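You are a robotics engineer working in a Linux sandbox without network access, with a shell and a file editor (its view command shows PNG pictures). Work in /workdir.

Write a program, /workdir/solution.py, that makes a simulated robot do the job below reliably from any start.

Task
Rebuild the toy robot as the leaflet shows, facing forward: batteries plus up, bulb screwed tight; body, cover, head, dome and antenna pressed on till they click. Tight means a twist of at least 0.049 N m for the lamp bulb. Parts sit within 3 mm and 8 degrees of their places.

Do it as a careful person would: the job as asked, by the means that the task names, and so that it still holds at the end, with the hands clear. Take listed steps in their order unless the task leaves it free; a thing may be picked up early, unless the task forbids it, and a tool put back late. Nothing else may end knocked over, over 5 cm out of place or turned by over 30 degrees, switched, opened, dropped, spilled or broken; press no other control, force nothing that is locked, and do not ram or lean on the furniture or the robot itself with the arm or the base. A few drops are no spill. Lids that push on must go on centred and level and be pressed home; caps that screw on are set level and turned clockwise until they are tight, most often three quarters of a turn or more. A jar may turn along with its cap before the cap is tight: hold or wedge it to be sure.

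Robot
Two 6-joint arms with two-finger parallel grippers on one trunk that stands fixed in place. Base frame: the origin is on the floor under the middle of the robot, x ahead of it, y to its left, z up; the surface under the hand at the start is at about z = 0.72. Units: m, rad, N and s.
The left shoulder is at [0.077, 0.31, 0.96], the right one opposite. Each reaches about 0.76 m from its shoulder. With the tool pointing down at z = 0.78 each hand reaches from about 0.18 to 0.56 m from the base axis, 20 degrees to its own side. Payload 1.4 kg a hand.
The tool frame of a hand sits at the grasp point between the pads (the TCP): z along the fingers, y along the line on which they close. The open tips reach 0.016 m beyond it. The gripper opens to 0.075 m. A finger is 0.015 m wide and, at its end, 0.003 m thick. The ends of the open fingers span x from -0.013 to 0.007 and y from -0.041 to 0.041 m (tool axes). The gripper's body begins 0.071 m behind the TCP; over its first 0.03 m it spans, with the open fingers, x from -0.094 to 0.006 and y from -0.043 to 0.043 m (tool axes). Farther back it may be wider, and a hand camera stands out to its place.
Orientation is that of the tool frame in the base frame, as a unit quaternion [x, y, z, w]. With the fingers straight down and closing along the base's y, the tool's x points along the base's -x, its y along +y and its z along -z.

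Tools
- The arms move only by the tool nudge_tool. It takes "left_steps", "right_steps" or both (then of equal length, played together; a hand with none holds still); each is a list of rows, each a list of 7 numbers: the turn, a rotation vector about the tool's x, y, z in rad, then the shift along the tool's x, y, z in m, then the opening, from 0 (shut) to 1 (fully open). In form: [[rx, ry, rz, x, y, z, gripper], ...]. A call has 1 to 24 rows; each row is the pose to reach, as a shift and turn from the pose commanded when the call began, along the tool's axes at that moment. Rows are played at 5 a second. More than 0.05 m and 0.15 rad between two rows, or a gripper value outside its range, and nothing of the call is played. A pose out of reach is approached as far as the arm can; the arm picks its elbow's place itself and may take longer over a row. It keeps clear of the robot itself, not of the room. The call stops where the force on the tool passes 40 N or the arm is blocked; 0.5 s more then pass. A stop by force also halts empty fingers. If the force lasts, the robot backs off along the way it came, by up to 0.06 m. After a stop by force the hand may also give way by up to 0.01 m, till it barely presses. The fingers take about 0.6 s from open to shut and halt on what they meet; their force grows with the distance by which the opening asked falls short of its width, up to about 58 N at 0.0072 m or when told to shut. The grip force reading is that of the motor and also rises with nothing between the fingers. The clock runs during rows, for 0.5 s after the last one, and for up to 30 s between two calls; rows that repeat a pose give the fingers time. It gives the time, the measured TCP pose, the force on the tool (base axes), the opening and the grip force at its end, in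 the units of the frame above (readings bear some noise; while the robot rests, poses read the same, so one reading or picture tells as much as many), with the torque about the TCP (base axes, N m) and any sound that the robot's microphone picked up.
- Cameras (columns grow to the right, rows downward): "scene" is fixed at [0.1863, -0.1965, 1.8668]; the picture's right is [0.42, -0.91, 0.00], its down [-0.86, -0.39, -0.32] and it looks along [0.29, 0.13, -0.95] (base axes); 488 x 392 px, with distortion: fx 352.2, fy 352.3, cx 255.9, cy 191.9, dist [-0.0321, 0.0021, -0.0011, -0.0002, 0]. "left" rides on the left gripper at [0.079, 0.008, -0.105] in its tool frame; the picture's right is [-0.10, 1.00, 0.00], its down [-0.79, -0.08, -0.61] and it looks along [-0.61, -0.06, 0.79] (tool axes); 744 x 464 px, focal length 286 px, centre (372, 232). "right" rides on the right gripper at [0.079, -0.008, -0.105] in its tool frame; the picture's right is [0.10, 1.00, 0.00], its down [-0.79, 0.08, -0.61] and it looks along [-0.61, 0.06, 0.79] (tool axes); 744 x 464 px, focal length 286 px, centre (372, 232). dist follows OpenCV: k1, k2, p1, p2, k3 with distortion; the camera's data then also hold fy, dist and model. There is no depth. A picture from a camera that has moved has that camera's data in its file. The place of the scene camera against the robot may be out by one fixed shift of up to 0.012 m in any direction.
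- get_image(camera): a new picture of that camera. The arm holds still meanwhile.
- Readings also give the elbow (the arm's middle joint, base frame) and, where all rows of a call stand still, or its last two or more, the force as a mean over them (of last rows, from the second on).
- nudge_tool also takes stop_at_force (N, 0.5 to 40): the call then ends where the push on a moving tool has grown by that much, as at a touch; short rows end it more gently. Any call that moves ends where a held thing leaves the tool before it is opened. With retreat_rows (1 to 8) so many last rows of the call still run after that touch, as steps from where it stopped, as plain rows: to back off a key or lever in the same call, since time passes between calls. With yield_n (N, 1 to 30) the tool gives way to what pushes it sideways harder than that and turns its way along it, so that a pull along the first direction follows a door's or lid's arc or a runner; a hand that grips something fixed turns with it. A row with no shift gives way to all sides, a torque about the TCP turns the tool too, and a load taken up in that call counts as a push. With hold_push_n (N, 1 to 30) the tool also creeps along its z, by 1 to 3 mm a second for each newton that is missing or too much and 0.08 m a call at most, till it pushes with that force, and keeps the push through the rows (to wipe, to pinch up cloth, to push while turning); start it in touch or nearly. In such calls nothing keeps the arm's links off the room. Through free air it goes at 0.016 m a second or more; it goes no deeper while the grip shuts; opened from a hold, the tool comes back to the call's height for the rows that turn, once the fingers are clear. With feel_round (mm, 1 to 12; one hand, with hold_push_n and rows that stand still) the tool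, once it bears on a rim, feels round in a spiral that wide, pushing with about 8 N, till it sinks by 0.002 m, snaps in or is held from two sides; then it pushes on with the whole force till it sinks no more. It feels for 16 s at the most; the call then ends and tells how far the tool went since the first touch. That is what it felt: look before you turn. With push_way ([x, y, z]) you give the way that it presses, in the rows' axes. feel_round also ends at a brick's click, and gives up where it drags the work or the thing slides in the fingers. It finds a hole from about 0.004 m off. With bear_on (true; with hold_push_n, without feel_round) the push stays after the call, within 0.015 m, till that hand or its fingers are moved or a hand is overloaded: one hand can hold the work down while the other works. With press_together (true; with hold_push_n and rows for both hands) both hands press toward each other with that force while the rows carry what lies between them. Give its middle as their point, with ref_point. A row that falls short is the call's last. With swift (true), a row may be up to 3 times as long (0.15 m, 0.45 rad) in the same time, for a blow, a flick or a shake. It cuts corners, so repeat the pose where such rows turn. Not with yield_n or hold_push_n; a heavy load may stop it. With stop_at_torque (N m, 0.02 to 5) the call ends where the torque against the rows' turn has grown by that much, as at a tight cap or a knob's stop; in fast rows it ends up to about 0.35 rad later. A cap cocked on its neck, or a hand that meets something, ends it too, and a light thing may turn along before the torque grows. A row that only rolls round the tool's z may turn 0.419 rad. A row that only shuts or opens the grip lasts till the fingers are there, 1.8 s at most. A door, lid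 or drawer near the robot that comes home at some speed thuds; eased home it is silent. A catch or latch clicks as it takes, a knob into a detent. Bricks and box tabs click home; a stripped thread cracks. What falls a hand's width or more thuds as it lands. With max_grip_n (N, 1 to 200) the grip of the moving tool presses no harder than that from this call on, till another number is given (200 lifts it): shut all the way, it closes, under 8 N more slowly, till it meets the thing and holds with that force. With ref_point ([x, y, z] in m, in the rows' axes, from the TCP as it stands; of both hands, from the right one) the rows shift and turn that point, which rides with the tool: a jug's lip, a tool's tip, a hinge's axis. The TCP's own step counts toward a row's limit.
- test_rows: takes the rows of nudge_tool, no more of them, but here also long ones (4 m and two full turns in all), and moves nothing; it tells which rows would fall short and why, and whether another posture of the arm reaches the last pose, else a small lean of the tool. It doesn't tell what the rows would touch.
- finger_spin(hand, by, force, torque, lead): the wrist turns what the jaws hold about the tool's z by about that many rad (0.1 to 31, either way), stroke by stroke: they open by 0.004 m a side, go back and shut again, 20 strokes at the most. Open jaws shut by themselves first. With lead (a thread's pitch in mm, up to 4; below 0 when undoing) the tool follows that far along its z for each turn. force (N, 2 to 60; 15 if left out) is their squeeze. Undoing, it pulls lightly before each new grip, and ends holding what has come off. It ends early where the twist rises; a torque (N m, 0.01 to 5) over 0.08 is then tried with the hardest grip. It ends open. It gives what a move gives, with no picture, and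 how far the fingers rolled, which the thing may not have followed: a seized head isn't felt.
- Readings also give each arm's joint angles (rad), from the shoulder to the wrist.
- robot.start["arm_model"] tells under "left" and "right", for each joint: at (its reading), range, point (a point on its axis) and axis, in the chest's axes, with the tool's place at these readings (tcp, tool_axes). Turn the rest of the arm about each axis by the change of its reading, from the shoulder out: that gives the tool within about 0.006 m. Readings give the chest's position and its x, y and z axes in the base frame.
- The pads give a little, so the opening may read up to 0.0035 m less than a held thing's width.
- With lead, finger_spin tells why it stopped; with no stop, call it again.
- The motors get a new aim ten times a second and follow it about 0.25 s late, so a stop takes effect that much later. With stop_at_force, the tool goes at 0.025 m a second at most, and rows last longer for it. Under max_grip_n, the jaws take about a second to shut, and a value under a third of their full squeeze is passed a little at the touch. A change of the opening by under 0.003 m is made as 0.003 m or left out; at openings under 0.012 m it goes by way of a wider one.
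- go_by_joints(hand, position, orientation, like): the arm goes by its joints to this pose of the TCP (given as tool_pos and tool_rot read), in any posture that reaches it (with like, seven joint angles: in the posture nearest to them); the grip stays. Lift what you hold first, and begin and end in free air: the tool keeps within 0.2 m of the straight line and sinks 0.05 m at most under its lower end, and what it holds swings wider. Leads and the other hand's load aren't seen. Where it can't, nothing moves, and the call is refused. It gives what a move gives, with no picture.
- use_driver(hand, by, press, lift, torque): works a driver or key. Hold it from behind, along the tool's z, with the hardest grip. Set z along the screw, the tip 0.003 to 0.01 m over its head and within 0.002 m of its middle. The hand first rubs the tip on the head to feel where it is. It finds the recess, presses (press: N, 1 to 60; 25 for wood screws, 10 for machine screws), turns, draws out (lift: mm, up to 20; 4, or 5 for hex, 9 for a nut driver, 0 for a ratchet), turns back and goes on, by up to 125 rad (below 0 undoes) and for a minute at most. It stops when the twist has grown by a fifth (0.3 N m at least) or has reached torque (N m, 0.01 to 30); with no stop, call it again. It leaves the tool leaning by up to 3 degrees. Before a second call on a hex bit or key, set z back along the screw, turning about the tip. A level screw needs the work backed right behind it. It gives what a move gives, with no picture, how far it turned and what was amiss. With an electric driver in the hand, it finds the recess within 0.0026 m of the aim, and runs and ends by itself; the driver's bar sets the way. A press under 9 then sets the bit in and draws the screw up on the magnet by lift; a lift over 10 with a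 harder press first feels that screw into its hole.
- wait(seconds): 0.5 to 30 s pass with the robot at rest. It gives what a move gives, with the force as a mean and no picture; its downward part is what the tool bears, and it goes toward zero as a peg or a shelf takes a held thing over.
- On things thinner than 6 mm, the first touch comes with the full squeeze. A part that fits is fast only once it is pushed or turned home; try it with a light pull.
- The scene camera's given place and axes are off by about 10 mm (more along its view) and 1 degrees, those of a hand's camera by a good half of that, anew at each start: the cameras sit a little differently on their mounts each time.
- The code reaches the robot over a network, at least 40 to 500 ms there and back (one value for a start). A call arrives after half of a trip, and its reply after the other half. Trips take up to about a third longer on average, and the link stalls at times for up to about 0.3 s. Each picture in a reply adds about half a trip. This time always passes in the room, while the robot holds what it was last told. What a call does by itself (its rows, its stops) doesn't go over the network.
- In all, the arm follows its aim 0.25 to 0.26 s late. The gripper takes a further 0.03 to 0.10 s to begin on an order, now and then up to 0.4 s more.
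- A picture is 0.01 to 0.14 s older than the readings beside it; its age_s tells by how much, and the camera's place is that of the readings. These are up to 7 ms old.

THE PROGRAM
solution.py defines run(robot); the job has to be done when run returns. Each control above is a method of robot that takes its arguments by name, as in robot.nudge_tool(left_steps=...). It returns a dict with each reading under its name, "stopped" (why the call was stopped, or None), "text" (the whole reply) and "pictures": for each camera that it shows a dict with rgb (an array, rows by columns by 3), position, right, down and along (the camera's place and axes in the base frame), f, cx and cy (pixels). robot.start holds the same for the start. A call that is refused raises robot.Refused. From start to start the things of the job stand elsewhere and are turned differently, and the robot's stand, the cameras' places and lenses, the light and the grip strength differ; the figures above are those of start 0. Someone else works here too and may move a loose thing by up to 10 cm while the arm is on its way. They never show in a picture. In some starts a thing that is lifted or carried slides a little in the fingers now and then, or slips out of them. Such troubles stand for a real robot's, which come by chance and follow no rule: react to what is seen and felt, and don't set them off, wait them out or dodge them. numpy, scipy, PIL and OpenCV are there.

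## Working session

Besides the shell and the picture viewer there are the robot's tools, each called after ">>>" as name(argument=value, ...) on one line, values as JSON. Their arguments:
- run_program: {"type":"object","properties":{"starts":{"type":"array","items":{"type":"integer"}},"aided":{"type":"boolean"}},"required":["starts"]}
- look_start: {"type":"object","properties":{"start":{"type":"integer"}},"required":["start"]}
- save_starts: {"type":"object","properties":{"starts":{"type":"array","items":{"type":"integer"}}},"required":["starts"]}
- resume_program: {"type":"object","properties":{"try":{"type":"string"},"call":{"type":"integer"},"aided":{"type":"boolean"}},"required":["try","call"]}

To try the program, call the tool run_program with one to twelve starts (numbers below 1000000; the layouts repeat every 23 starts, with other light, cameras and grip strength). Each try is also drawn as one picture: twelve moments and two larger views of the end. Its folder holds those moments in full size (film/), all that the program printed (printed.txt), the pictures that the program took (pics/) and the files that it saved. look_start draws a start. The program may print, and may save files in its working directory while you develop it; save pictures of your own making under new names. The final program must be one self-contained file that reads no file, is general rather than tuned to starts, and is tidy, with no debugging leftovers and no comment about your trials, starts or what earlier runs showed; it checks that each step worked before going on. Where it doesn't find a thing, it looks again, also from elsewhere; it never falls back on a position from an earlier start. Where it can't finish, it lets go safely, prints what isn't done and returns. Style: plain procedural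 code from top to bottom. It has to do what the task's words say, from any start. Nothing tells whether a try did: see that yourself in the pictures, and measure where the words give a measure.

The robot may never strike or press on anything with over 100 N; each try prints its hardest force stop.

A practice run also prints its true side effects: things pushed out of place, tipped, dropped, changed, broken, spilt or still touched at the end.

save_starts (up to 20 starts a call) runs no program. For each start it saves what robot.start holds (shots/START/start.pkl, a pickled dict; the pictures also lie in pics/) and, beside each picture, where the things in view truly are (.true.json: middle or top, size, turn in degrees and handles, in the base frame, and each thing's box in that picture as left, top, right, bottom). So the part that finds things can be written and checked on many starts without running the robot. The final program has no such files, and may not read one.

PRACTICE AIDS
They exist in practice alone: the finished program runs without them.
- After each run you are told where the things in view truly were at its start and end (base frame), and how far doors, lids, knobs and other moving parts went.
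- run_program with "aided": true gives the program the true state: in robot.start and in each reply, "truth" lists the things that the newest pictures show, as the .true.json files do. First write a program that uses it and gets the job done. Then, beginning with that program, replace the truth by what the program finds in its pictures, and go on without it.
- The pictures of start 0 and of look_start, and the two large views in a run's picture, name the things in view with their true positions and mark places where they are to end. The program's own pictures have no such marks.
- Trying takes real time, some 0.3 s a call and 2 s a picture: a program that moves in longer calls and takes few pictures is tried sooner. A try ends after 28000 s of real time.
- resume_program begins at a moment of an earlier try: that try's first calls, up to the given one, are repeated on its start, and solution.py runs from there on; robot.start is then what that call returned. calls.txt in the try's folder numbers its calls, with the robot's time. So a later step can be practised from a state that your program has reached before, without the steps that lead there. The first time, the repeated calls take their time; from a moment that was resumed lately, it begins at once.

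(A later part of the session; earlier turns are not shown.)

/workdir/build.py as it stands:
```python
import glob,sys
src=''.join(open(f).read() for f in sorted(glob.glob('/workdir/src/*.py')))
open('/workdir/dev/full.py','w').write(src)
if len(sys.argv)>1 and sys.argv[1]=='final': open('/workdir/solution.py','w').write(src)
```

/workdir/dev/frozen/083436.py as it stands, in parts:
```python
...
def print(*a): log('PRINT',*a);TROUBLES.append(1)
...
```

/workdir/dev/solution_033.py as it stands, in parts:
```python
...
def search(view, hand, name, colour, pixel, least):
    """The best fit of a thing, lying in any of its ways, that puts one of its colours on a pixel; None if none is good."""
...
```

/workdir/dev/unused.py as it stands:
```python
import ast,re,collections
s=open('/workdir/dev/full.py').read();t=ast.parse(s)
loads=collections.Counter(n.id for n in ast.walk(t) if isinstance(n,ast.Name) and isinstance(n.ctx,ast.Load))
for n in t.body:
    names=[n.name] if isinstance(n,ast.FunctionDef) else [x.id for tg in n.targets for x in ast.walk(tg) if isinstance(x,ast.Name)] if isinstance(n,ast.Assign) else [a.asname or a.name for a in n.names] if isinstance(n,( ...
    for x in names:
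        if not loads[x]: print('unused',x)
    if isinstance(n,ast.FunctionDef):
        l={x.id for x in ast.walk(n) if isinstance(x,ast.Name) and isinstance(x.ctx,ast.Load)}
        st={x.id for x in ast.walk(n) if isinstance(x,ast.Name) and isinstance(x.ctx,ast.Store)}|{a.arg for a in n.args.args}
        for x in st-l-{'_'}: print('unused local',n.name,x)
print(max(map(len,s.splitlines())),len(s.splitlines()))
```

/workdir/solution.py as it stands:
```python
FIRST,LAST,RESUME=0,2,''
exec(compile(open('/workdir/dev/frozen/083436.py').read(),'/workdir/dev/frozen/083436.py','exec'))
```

>>> run_program(starts=[316,339,362,385,408,431], aided=true)

```text
start 316: the program ran to its end; ended at 340 s after 178 calls; force stops 0; side effects: none; picture: runs/035_start316/film.png
truly, at the start (base frame, m): track base middle [0.645, -0.076, 0.767], turned 163.0 degrees; robot leg middle [0.698, 0.159, 0.733], turned -170.0 degrees; robot leg middle [0.545, 0.146, 0.761], turned 15.0 degrees; battery middle [0.52, 0.25, 0.744], turned 154.0 degrees; battery middle [0.482, 0.149, 0.748], turned -95.0 degrees; dial panel middle [0.475, 0.078, 0.754], turned -95.0 degrees; robot arm middle [0.614, -0.219, 0.779], turned -92.0 degrees; robot arm middle [0.611, -0.324, 0.779], turned -92.0 degrees; robot body middle [0.625, 0.073, 0.762], turned 9.0 degrees; shoulder cover middle [0.546, -0.251, 0.751], turned -92.0 degrees; robot head middle [0.54, -0.351, 0.757], turned -2.0 degrees; lamp bulb middle [0.482, -0.446, 0.727], turned -28.0 degrees; lamp dome middle [0.459, -0.196, 0.755], turned 161.0 degrees; antenna middle [0.454, -0.407, 0.726], turned -5.0 degrees; foam block middle [0.547, -0.281, 0.762], turned -92.0 degrees
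truly, at the end (base frame, m): track base middle [0.327, -0.042, 0.767], turned -136.0 degrees; robot leg middle [0.341, -0.028, 0.775], turned 44.0 degrees; robot leg middle [0.312, -0.056, 0.775], turned 44.0 degrees; battery middle [0.482, 0.149, 0.748], turned -95.0 degrees; dial panel middle [0.475, 0.078, 0.754], turned -95.0 degrees; robot arm middle [0.614, -0.219, 0.779], turned -92.0 degrees; robot arm middle [0.611, -0.324, 0.779], turned -92.0 degrees; robot body middle [0.625, 0.073, 0.762], turned 9.0 degrees; shoulder cover middle [0.546, -0.251, 0.751], turned -92.0 degrees; robot head middle [0.54, -0.351, 0.757], turned -2.0 degrees; lamp bulb middle [0.482, -0.446, 0.727], turned -28.0 degrees; lamp dome middle [0.459, -0.196, 0.755], turned 161.0 degrees; antenna middle [0.454, -0.407, 0.726], turned -5.0 degrees; foam block middle [0.545, 0.124, 0.728], turned -95.0 degrees; foam block middle [0.547, -0.281, 0.762], turned -92.0 degrees
bas36* leg45 leg43 cpu36 mem223

start 339: the program ran to its end; ended at 297 s after 165 calls; force stops 0; side effects: none; picture: runs/035_start339/film.png
truly, at the start (base frame, m): track base middle [0.645, -0.076, 0.767], turned 163.0 degrees; robot leg middle [0.698, 0.159, 0.733], turned -170.0 degrees; robot leg middle [0.545, 0.146, 0.761], turned 15.0 degrees; battery middle [0.52, 0.25, 0.744], turned 154.0 degrees; battery middle [0.482, 0.149, 0.748], turned -95.0 degrees; dial panel middle [0.475, 0.078, 0.754], turned -95.0 degrees; robot arm middle [0.614, -0.219, 0.779], turned -92.0 degrees; robot arm middle [0.611, -0.324, 0.779], turned -92.0 degrees; robot body middle [0.625, 0.073, 0.762], turned 9.0 degrees; shoulder cover middle [0.546, -0.251, 0.751], turned -92.0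 degrees; robot head middle [0.54, -0.351, 0.757], turned -2.0 degrees; lamp bulb middle [0.482, -0.446, 0.727], turned -28.0 degrees; lamp dome middle [0.459, -0.196, 0.755], turned 161.0 degrees; antenna middle [0.454, -0.407, 0.726], turned -5.0 degrees; foam block middle [0.547, -0.281, 0.762], turned -92.0 degrees
truly, at the end (base frame, m): track base middle [0.328, -0.038, 0.767], turned -135.0 degrees; robot leg middle [0.342, -0.024, 0.775], turned 45.0 degrees; robot leg middle [0.314, -0.052, 0.775], turned 45.0 degrees; battery middle [0.52, 0.25, 0.744], turned 154.0 degrees; battery middle [0.482, 0.149, 0.748], turned -95.0 degrees; dial panel middle [0.475, 0.078, 0.754], turned -95.0 degrees; robot arm middle [0.614, -0.219, 0.779], turned -92.0 degrees; robot arm middle [0.611, -0.324, 0.779], turned -92.0 degrees; robot body middle [0.625, 0.073, 0.762], turned 9.0 degrees; shoulder cover middle [0.546, -0.251, 0.751], turned -92.0 degrees; robot head middle [0.54, -0.351, 0.757], turned -2.0 degrees; antenna middle [0.454, -0.407, 0.726], turned -5.0 degrees; foam block middle [0.545, 0.124, 0.728], turned -95.0 degrees; foam block middle [0.547, -0.281, 0.762], turned -92.0 degrees
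bas24 leg43 leg44* cpu32 mem223

start 362: the program ran to its end; ended at 292 s after 180 calls; force stops 0; side effects: none; picture: runs/035_start362/film.png
truly, at the start (base frame, m): track base middle [0.645, -0.076, 0.767], turned 163.0 degrees; robot leg middle [0.698, 0.159, 0.733], turned -170.0 degrees; robot leg middle [0.545, 0.146, 0.761], turned 15.0 degrees; battery middle [0.52, 0.25, 0.744], turned 154.0 degrees; battery middle [0.482, 0.149, 0.748], turned -95.0 degrees; dial panel middle [0.475, 0.078, 0.754], turned -95.0 degrees; robot arm middle [0.614, -0.219, 0.779], turned -92.0 degrees; robot arm middle [0.611, -0.324, 0.779], turned -92.0 degrees; robot body middle [0.625, 0.073, 0.762], turned 9.0 degrees; shoulder cover middle [0.546, -0.251, 0.751], turned -92.0 degrees; robot head middle [0.54, -0.351, 0.757], turned -2.0 degrees; lamp bulb middle [0.482, -0.446, 0.727], turned -28.0 degrees; lamp dome middle [0.459, -0.196, 0.755], turned 161.0 degrees; antenna middle [0.454, -0.407, 0.726], turned -5.0 degrees; red price sign middle [0.29, -0.8, 0.737], turned -90.0 degrees; green size sign middle [0.37, -0.8, 0.737], turned -90.0 degrees
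truly, at the end (base frame, m): track base middle [0.33, -0.042, 0.767], turned -135.0 degrees; robot leg middle [0.344, -0.028, 0.775], turned 45.0 degrees; robot leg middle [0.316, -0.056, 0.775], turned 45.0 degrees; dial panel middle [0.475, 0.078, 0.754], turned -95.0 degrees; robot arm middle [0.614, -0.219, 0.779], turned -92.0 degrees; robot arm middle [0.611, -0.324, 0.779], turned -92.0 degrees; robot body middle [0.625, 0.073, 0.762], turned 9.0 degrees; shoulder cover middle [0.546, -0.251, 0.751], turned -92.0 degrees; robot head middle [0.54, -0.351, 0.757], turned -2.0 degrees; lamp bulb middle [0.482, -0.446, 0.727], turned -28.0 degrees; lamp dome middle [0.459, -0.196, 0.755], turned 161.0 degrees; antenna middle [0.454, -0.407, 0.726], turned -5.0 degrees; foam block middle [0.545, 0.124, 0.728], turned -95.0 degrees; foam block middle [0.547, -0.281, 0.762], turned -92.0 degrees
bas26 leg43 leg57 cpu34 mem222

start 385: the program ran to its end; ended at 283 s after 165 calls; force stops 0; side effects: none; picture: runs/035_start385/film.png
truly, at the start (base frame, m): track base middle [0.645, -0.076, 0.767], turned 163.0 degrees; robot leg middle [0.698, 0.159, 0.733], turned -170.0 degrees; robot leg middle [0.545, 0.146, 0.761], turned 15.0 degrees; battery middle [0.52, 0.25, 0.744], turned 154.0 degrees; battery middle [0.482, 0.149, 0.748], turned -95.0 degrees; dial panel middle [0.475, 0.078, 0.754], turned -95.0 degrees; robot arm middle [0.614, -0.219, 0.779], turned -92.0 degrees; robot arm middle [0.611, -0.324, 0.779], turned -92.0 degrees; robot body middle [0.625, 0.073, 0.762], turned 9.0 degrees; shoulder cover middle [0.546, -0.251, 0.751], turned -92.0 degrees; robot head middle [0.54, -0.351, 0.757], turned -2.0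 degrees; lamp bulb middle [0.482, -0.446, 0.727], turned -28.0 degrees; lamp dome middle [0.459, -0.196, 0.755], turned 161.0 degrees; antenna middle [0.454, -0.407, 0.726], turned -5.0 degrees; foam block middle [0.547, -0.281, 0.762], turned -92.0 degrees
truly, at the end (base frame, m): track base middle [0.33, -0.042, 0.767], turned -136.0 degrees; robot leg middle [0.344, -0.028, 0.775], turned 45.0 degrees; robot leg middle [0.315, -0.056, 0.775], turned 45.0 degrees; dial panel middle [0.475, 0.078, 0.754], turned -95.0 degrees; robot arm middle [0.614, -0.219, 0.779], turned -92.0 degrees; robot arm middle [0.611, -0.324, 0.779], turned -92.0 degrees; robot body middle [0.625, 0.073, 0.762], turned 8.0 degrees; shoulder cover middle [0.546, -0.251, 0.751], turned -92.0 degrees; robot head middle [0.54, -0.351, 0.757], turned -2.0 degrees; lamp bulb middle [0.482, -0.446, 0.727], turned -28.0 degrees; lamp dome middle [0.459, -0.196, 0.755], turned 161.0 degrees; antenna middle [0.454, -0.407, 0.726], turned -5.0 degrees; foam block middle [0.545, 0.124, 0.728], turned -95.0 degrees; foam block middle [0.547, -0.281, 0.762], turned -92.0 degrees
bas28 leg42 leg41 cpu32 mem222

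start 408: the program ran to its end; ended at 256 s after 162 calls; force stops 0; side effects: none; picture: runs/035_start408/film.png
truly, at the start (base frame, m): track base middle [0.645, -0.076, 0.767], turned 163.0 degrees; robot leg middle [0.698, 0.159, 0.733], turned -170.0 degrees; robot leg middle [0.545, 0.146, 0.761], turned 15.0 degrees; battery middle [0.52, 0.25, 0.744], turned 154.0 degrees; battery middle [0.482, 0.149, 0.748], turned -95.0 degrees; dial panel middle [0.475, 0.078, 0.754], turned -95.0 degrees; robot arm middle [0.614, -0.219, 0.779], turned -92.0 degrees; robot arm middle [0.611, -0.324, 0.779], turned -92.0 degrees; robot body middle [0.625, 0.073, 0.762], turned 9.0 degrees; shoulder cover middle [0.546, -0.251, 0.751], turned -92.0 degrees; robot head middle [0.54, -0.351, 0.757], turned -2.0 degrees; lamp bulb middle [0.482, -0.446, 0.727], turned -28.0 degrees; lamp dome middle [0.459, -0.196, 0.755], turned 161.0 degrees; antenna middle [0.454, -0.407, 0.726], turned -5.0 degrees; foam block middle [0.547, -0.281, 0.762], turned -92.0 degrees
truly, at the end (base frame, m): track base middle [0.327, -0.037, 0.767], turned -135.0 degrees; robot leg middle [0.342, -0.023, 0.775], turned 45.0 degrees; robot leg middle [0.313, -0.051, 0.775], turned 45.0 degrees; dial panel middle [0.475, 0.078, 0.754], turned -95.0 degrees; robot arm middle [0.614, -0.219, 0.779], turned -92.0 degrees; robot arm middle [0.611, -0.324, 0.779], turned -92.0 degrees; robot body middle [0.625, 0.073, 0.762], turned 9.0 degrees; shoulder cover middle [0.546, -0.251, 0.751], turned -92.0 degrees; robot head middle [0.54, -0.351, 0.757], turned -2.0 degrees; lamp bulb middle [0.482, -0.446, 0.727], turned -28.0 degrees; lamp dome middle [0.459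, -0.196, 0.755], turned 161.0 degrees; antenna middle [0.454, -0.407, 0.726], turned -5.0 degrees; foam block middle [0.545, 0.124, 0.728], turned -95.0 degrees; foam block middle [0.547, -0.281, 0.762], turned -92.0 degrees
bas27 leg40 leg41 cpu32 mem222

start 431: the program ran to its end; ended at 325 s after 164 calls; force stops 0; side effects: none; picture: runs/035_start431/film.png
truly, at the start (base frame, m): track base middle [0.645, -0.076, 0.767], turned 163.0 degrees; robot leg middle [0.698, 0.159, 0.733], turned -170.0 degrees; robot leg middle [0.545, 0.146, 0.761], turned 15.0 degrees; battery middle [0.52, 0.25, 0.744], turned 154.0 degrees; battery middle [0.482, 0.149, 0.748], turned -95.0 degrees; dial panel middle [0.475, 0.078, 0.754], turned -95.0 degrees; robot arm middle [0.614, -0.219, 0.779], turned -92.0 degrees; robot arm middle [0.611, -0.324, 0.779], turned -92.0 degrees; robot body middle [0.625, 0.073, 0.762], turned 9.0 degrees; shoulder cover middle [0.546, -0.251, 0.751], turned -92.0 degrees; robot head middle [0.54, -0.351, 0.757], turned -2.0 degrees; lamp bulb middle [0.482, -0.446, 0.727], turned -28.0 degrees; lamp dome middle [0.459, -0.196, 0.755], turned 161.0 degrees; antenna middle [0.454, -0.407, 0.726], turned -5.0 degrees; red price sign middle [0.29, -0.8, 0.737], turned -90.0 degrees; green size sign middle [0.37, -0.8, 0.737], turned -90.0 degrees
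truly, at the end (base frame, m): track base middle [0.329, -0.041, 0.767], turned -136.0 degrees; robot leg middle [0.343, -0.027, 0.775], turned 44.0 degrees; robot leg middle [0.315, -0.055, 0.775], turned 45.0 degrees; dial panel middle [0.475, 0.078, 0.754], turned -95.0 degrees; robot arm middle [0.614, -0.219, 0.779], turned -92.0 degrees; robot arm middle [0.611, -0.324, 0.779], turned -92.0 degrees; robot body middle [0.625, 0.073, 0.762], turned 9.0 degrees; shoulder cover middle [0.546, -0.251, 0.751], turned -92.0 degrees; robot head middle [0.54, -0.351, 0.757], turned -2.0 degrees; lamp bulb middle [0.482, -0.446, 0.727], turned -28.0 degrees; lamp dome middle [0.459, -0.196, 0.755], turned 161.0 degrees; antenna middle [0.454, -0.407, 0.726], turned -5.0 degrees; foam block middle [0.545, 0.124, 0.728], turned -95.0 degrees; foam block middle [0.547, -0.281, 0.762], turned -92.0 degrees
bas26 leg40 leg44 cpu32 mem223
```

```bash
cd /workdir; for s in 316 339 362 385 408 431; do echo == $s; grep -h "plan:\|PRINT\|take_hold:\|way_out" runs/035_start$s/log.txt | sed -n '1,30p' | grep -v "plan: leg cost 0\." | cut -c1-150; done; sed -n "/STEP 0 /,/STEP 1 /p" runs/035_start316/log.txt | cut -c1-170 | sed -n 1,32p
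```

```text
== 316
[57 88s] plan: base cost 3.1 right w8 lean 38>38 last True to [ 0.32 -0.04  0.72] pad [22.  0. 77.]
[65 105s] PRINT Trouble: the fingers did not get round the base.
[68 109s] plan: base cost 3.1 right w8 lean 53>52 last True to [ 0.32 -0.04  0.72] pad [-18.   0.  76.]
[76 128s] take_hold: width 7.9/8.0 force 42.1 off [-0.0 0.4 0.1 2.3 0.0 -0.0]
[78 131s] plan: base cost 0.8 right w8 lean 53>53 last True to [ 0.32 -0.04  0.72] pad [-18.  -0.  78.]
[93 161s] plan: leg 1 cost 0.0 left w30 lean 8>7 last True to [ 0.31 -0.05  0.75] pad [-1.  0. 27.]
[100 178s] take_hold: width 29.8/30.0 force 25.9 off [0.0 -0.3 -0.0 -1.0 0.0 0.5]
[102 181s] plan: leg 1 cost 0.0 left w30 lean 8>8 last True to [ 0.31 -0.05  0.75] pad [-4.  0. 27.]
[139 256s] plan: leg 2 cost 2.0 left w30 lean 37>53 last True to [ 0.34 -0.03  0.76] pad [ 9.  0. 45.]
[149 281s] take_hold: width 29.8/30.0 force 26.0 off [0.0 0.5 0.1 -0.4 -0.0 -0.7]
[151 284s] plan: leg 2 cost 1.1 left w30 lean 38>53 last True to [ 0.34 -0.03  0.76] pad [ 8.  0. 44.]
== 339
[57 84s] plan: base cost 3.0 right w8 lean 45>45 last True to [ 0.32 -0.04  0.72] pad [-13.   0.  82.]
[64 98s] take_hold: width 7.8/8.0 force 43.0 off [-0.0 0.2 0.1 1.7 0.0 1.7]
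[66 101s] plan: base cost 0.6 right w8 lean 45>45 last True to [ 0.32 -0.04  0.72] pad [-11.  -0.  84.]
[81 128s] plan: leg 1 cost 0.0 left w30 lean 8>7 last True to [ 0.31 -0.05  0.75] pad [-1.  0. 27.]
[89 147s] take_hold: width 29.8/30.0 force 26.1 off [0.1 0.0 -0.0 -0.4 0.1 0.3]
[91 150s] plan: leg 1 cost 0.0 left w30 lean 8>7 last True to [ 0.31 -0.05  0.75] pad [-2. -0. 28.]
[124 216s] plan: leg 2 cost 2.0 left w30 lean 37>53 last True to [ 0.34 -0.03  0.76] pad [ 9.  0. 45.]
[134 238s] take_hold: width 29.6/30.0 force 24.9 off [-0.0 0.7 -0.1 1.5 0.0 -0.1]
[136 242s] PRINT Trouble: the leg sits another way in the jaws.
[139 250s] plan: leg 2 cost 1.2 left w30 lean 38>49 last True to [ 0.34 -0.02  0.77] pad [25. -0. 44.]
== 362
[57 72s] plan: base cost 3.1 right w8 lean 38>38 last True to [ 0.32 -0.04  0.72] pad [22.  0. 77.]
[65 87s] take_hold: width 7.9/8.0 force 43.9 off [-0.2 0.2 0.0 -0.6 -0.0 0.5]
[67 90s] plan: base cost 1.2 right w8 lean 38>38 last True to [ 0.32 -0.04  0.72] pad [24. -0. 77.]
[83 117s] plan: leg 1 cost 0.0 left w30 lean 8>7 last True to [ 0.31 -0.05  0.75] pad [-1.  0. 27.]
[92 136s] take_hold: width 29.7/30.0 force 25.1 off [0.0 -0.2 -0.0 -1.1 -0.0 -1.7]
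[94 139s] plan: leg 1 cost 0.0 left w30 lean 8>8 last True to [ 0.31 -0.05  0.75] pad [-2. -0. 25.]
[127 197s] plan: leg 2 cost 2.0 left w30 lean 37>53 last True to [ 0.34 -0.03  0.76] pad [ 7.  0. 43.]
[136 217s] take_hold: width 29.7/30.0 force 25.6 off [-0.0 0.7 -0.1 -1.2 0.0 -2.5]
[138 220s] plan: leg 2 cost 1.1 left w30 lean 39>52 last True to [ 0.34 -0.03  0.76] pad [ 3.  0. 43.]
== 385
[57 76s] plan: base cost 3.0 right w8 lean 38>38 last True to [ 0.32 -0.04  0.72] pad [22.  0. 77.]
[67 96s] take_hold: width 8.0/8.0 force 41.3 off [-0.1 0.5 0.0 -1.9 -0.0 -0.8]
[69 99s] plan: base cost 1.4 right w8 lean 38>38 last True to [ 0.32 -0.04  0.72] pad [24. -0. 75.]
[85 128s] plan: leg 1 cost 0.0 left w30 lean 8>7 last True to [ 0.31 -0.05  0.75] pad [-1.  0. 27.]
[94 148s] take_hold: width 29.6/30.0 force 26.2 off [-0.1 0.0 0.1 0.2 -0.0 0.6]
[96 151s] plan: leg 1 cost 0.0 left w30 lean 8>8 last True to [ 0.31 -0.05  0.75] pad [-2. -0. 27.]
[127 208s] plan: leg 2 cost 2.0 left w30 lean 37>53 last True to [ 0.34 -0.03  0.76] pad [ 7.  0. 43.]
[135 225s] take_hold: width 29.6/30.0 force 25.1 off [0.0 0.3 0.0 -0.7 0.0 -0.3]
[137 228s] plan: leg 2 cost 1.1 left w30 lean 38>52 last True to [ 0.34 -0.03  0.76] pad [ 6.  0. 44.]
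== 408
[57 71s] plan: base cost 3.0 right w8 lean 45>45 last True to [ 0.32 -0.04  0.72] pad [-13.   0.  82.]
[67 90s] take_hold: width 7.8/8.0 force 43.0 off [-0.1 0.1 0.0 -1.3 -0.0 -0.5]
[69 93s] plan: base cost 0.6 right w8 lean 45>45 last True to [ 0.32 -0.04  0.72] pad [-11.  -0.  80.]
[84 118s] plan: leg 1 cost 0.0 left w30 lean 8>7 last True to [ 0.31 -0.05  0.75] pad [-1.  0. 27.]
[93 136s] take_hold: width 29.7/30.0 force 25.6 off [0.1 -0.0 -0.0 -1.0 0.0 -0.2]
[95 139s] plan: leg 1 cost 0.0 left w30 lean 8>7 last True to [ 0.31 -0.05  0.75] pad [-2. -0. 26.]
[124 188s] plan: leg 2 cost 2.0 left w30 lean 37>53 last True to [ 0.34 -0.03  0.76] pad [ 9.  0. 45.]
[131 202s] take_hold: width 29.7/30.0 force 26.6 off [-0.0 -0.5 -0.1 -0.9 0.0 -0.4]
[133 205s] plan: leg 2 cost 1.1 left w30 lean 37>53 last True to [ 0.34 -0.03  0.76] pad [ 8.  0. 46.]
== 431
[57 94s] plan: base cost 3.0 right w8 lean 45>45 last True to [ 0.32 -0.04  0.72] pad [-13.   0.  82.]
[65 112s] take_hold: width 7.8/8.0 force 44.6 off [-0.0 0.2 0.1 0.4 0.0 1.9]
[68 118s] plan: base cost 0.6 right w8 lean 45>45 last True to [ 0.32 -0.04  0.72] pad [-11.  -0.  84.]
[83 149s] plan: leg 1 cost 0.3 left w30 lean 23>22 last True to [ 0.31 -0.05  0.75] pad [-2.  0. 38.]
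[91 168s] take_hold: width 29.7/30.0 force 25.3 off [-0.0 0.1 0.1 -0.5 0.0 0.6]
[93 171s] plan: leg 1 cost 0.2 left w30 lean 23>23 last True to [ 0.31 -0.05  0.75] pad [-2. -0. 39.]
[123 236s] plan: leg 2 cost 2.0 left w30 lean 37>53 last True to [ 0.34 -0.03  0.76] pad [ 7.  0. 43.]
[131 256s] take_hold: width 29.7/30.0 force 27.2 off [-0.0 -0.2 -0.0 -0.6 0.0 0.8]
[133 259s] plan: leg 2 cost 1.1 left w30 lean 37>53 last True to [ 0.34 -0.03  0.76] pad [ 7.  0. 44.]
[54 83s] ======== STEP 0 ('base', 'room', (0, 0, 0), 0)
[54 83s] locate 
[54 83s]  inspect base
[55 83s]   TEXT test_rows every row is in reach
[56 88s]   aim_camera: right dist 0.218 tilt 39
[57 88s]   look: r rack=0.76 base=0.79 arm 1=0.62 dome=0.73
[57 88s]  inspect: base True doubt 2.6 rivals 0 est [639, -75, 767] y163 t0 true [645, -76, 767] y163 t0
[57 88s] locate: base
[57 88s] plan: base cost 3.1 right w8 lean 38>38 last True to [ 0.32 -0.04  0.72] pad [22.  0. 77.]
[57 88s] take_hold base
[59 91s]  TEXT test_rows every row is in reach
[61 96s]  look: r base=0.82
[62 98s]   glide: [-0.2 0.4 0.0 -1.3 -2.9 -0.2] F[-0.4, 0.9, 0.2]
[62 98s]  bring 1 [-0.4 0.3 -0.1 4.9 -5.1 -9.2] > [-0.2 0.4 0.0 -1.3 -2.9 -0.2]
[63 102s]  glide: [-0.4 1.5 0.2 -7.2 -2.3 -12.4] F[-8.1, -3.6, -0.4]
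[64 105s]  glide: [-0.0 0.1 0.3 -0.9 1.9 -0.8] F[-6.4, -5.0, -1.3]
[65 105s]  look: r base=0.83
[65 105s] PRINT Trouble: the fingers did not get round the base.
[65 105s] recover 
[65 105s] locate 
[65 105s]  inspect base
[66 105s]   TEXT test_rows every row is in reach
[67 109s]   aim_camera: right dist 0.218 tilt 40
[68 109s]   look: r rack=0.76 base=0.76 cover=0.72 arm 1=0.67 arm 2=0.66 head=0.66
[68 109s]  inspect: base True doubt 2.6 rivals 0 est [639, -75, 767] y163 t0 true [645, -76, 767] y163 t0
[68 109s] locate: base
[68 109s] plan: base cost 3.1 right w8 lean 53>52 last True to [ 0.32 -0.04  0.72] pad [-18.   0.  76.]
[68 109s] take_hold base
[69 109s]  TEXT test_rows every row is in reach
[71 115s]  look: r base=0.75
[72 118s]   glide: [-0.3 0.4 0.5 -1.0 0.2 -1.8] F[-1.4, 0.3, -0.6]
[72 118s]  bring 1 [-0.2 0.3 0.3 3.9 0.0 -7.4] > [-0.3 0.4 0.5 -1.0 0.2 -1.8]
```

```bash
cd /workdir; export OMP_NUM_THREADS=1 OPENBLAS_NUM_THREADS=1; cp dev/solution_033.py solution.py; (DX=0.025 timeout 560 python dev/t_plan.py 0 1 2 3 4 5 6 7 8 9 10 11 > tmp/p1.txt 2>&1) & (DX=0.025 timeout 560 python dev/t_plan.py 12 13 14 15 16 17 18 19 20 21 22 > tmp/p2.txt 2>&1); wait; python - <<'E'
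import re
for l in open('/workdir/tmp/p1.txt').readlines()+open('/workdir/tmp/p2.txt').readlines():
    head,rest=l.split('cpu',1);parts=rest.split(' | ')
    print(head.split()[0],'cpu'+parts[0].split()[0],' | '.join(p.strip() for p in parts if re.search('PUSH|PULL|PARK|NONE|AWK|LOST|BACK',p))[:420])
E
```

```text
0 cpu35 body PUSH body [-0.9 -0.5] c0.4 5.5 l70:54>38 r53:45>45
1 cpu52 leg PARK battery 2 1.6 l30:45>45 | head PUSH rack [0. 1.] c0.1 5.0 r56:52>38 r44:7>7
2 cpu33 
3 cpu50 
4 cpu47 
5 cpu54 
6 cpu14 
7 cpu64 body PUSH body [-0.7 -0.7] c0.1 5.7 r70:60>30 r53:45>45 | ante PUSH rack [1. 0.] c0.0 4.5 r12:38>52 {'rack': 20}
8 cpu86 body PUSH body [-1.   0.1] c0.1 5.4 l70:52>38 l53:45>45 | bulb PULL rack [-1. -0.] c4.0 9.1 r29:30>0 r15:8>83 | ante PUSH rack [ 1.  -0.1] c0.0 4.3 r12:45>45 {'rack': 16}
9 cpu47 
10 cpu38 
12 cpu41 bulb PUSH rack [1. 0.] c0.0 3.8 r15:8>83
13 cpu38 
14 cpu46 
15 cpu37 bulb PUSH bulb [-0.3 -1. ] c0.0 3.8 r15:8>83
16 cpu59 leg PUSH leg 1 [-0.5 -0.8] c0.4 5.0 l26:45>45 l30:0>0
17 cpu44 leg PARK body 3.0 l30:45>45
18 cpu34 
19 cpu53 
20 cpu43 body PUSH body [-0.4  0.9] c0.5 PUSH body [-0.9 -0.4] c0.7 5.5 l70:54>38 l53:45>45
21 cpu106 ante PULL rack [-0.6 -0.8] c0.1 PUSH rack [-0.2 -1. ] c6.1 12.0 r48:37>8 l12:45>45 | BACK rack 0.88>0.47 {'rack': 23}
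```

```bash
cd /workdir; export OMP_NUM_THREADS=1 OPENBLAS_NUM_THREADS=1; python build.py final; python -m py_compile solution.py; diff dev/solution_033.py solution.py; python dev/unused.py; cp solution.py dev/solution_036.py; rm -rf dev/src_036; cp -r src dev/src_036
```

```text
1602c1602,1603
<     leg=[(X, 26, 0, [(0, 0, 25), (0, 0, 37)]), (Y, 30, 0, [(0, 0, 25), (0, 0, 37)]), (Z, 50, 0.5, [(0, 0, 25)])],
---
>     leg=[(X, 26, 0, [(0, 0, 25), (0, 0, 37)]), (Y, 30, 0, [(0, 0, 25), (0, 0, 37)]), (Z, 50, 0.5, [(0, 0, 25)]),
>          (X, 26, 1.2, [(0, 9, 44)]), (Y, 30, 1.2, [(7, 0, 44)])],
1621a1623
> FARTHEST = 0.62  # from a shoulder: no shove may take a thing farther out
1795a1798,1802
> def stretch_to(point):
>     """How far out a point on the table is from the nearer shoulder."""
>     return min(np.linalg.norm((point - shoulder(hand))[:2]) for hand in SIDE)
> 
> 
1804c1811,1812
<         if len(grips) and not any(other in FOAMS or 'step' in frames[other] for other in met) and far < 1.6:
---
>         kept = stretch_to(apply(move, middle_of(name))) < max(stretch_to(middle_of(name)), FARTHEST)
>         if len(grips) and kept and not any(other in FOAMS or 'step' in frames[other] for other in met) and far < 1.6:
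unused run
162 2616
```

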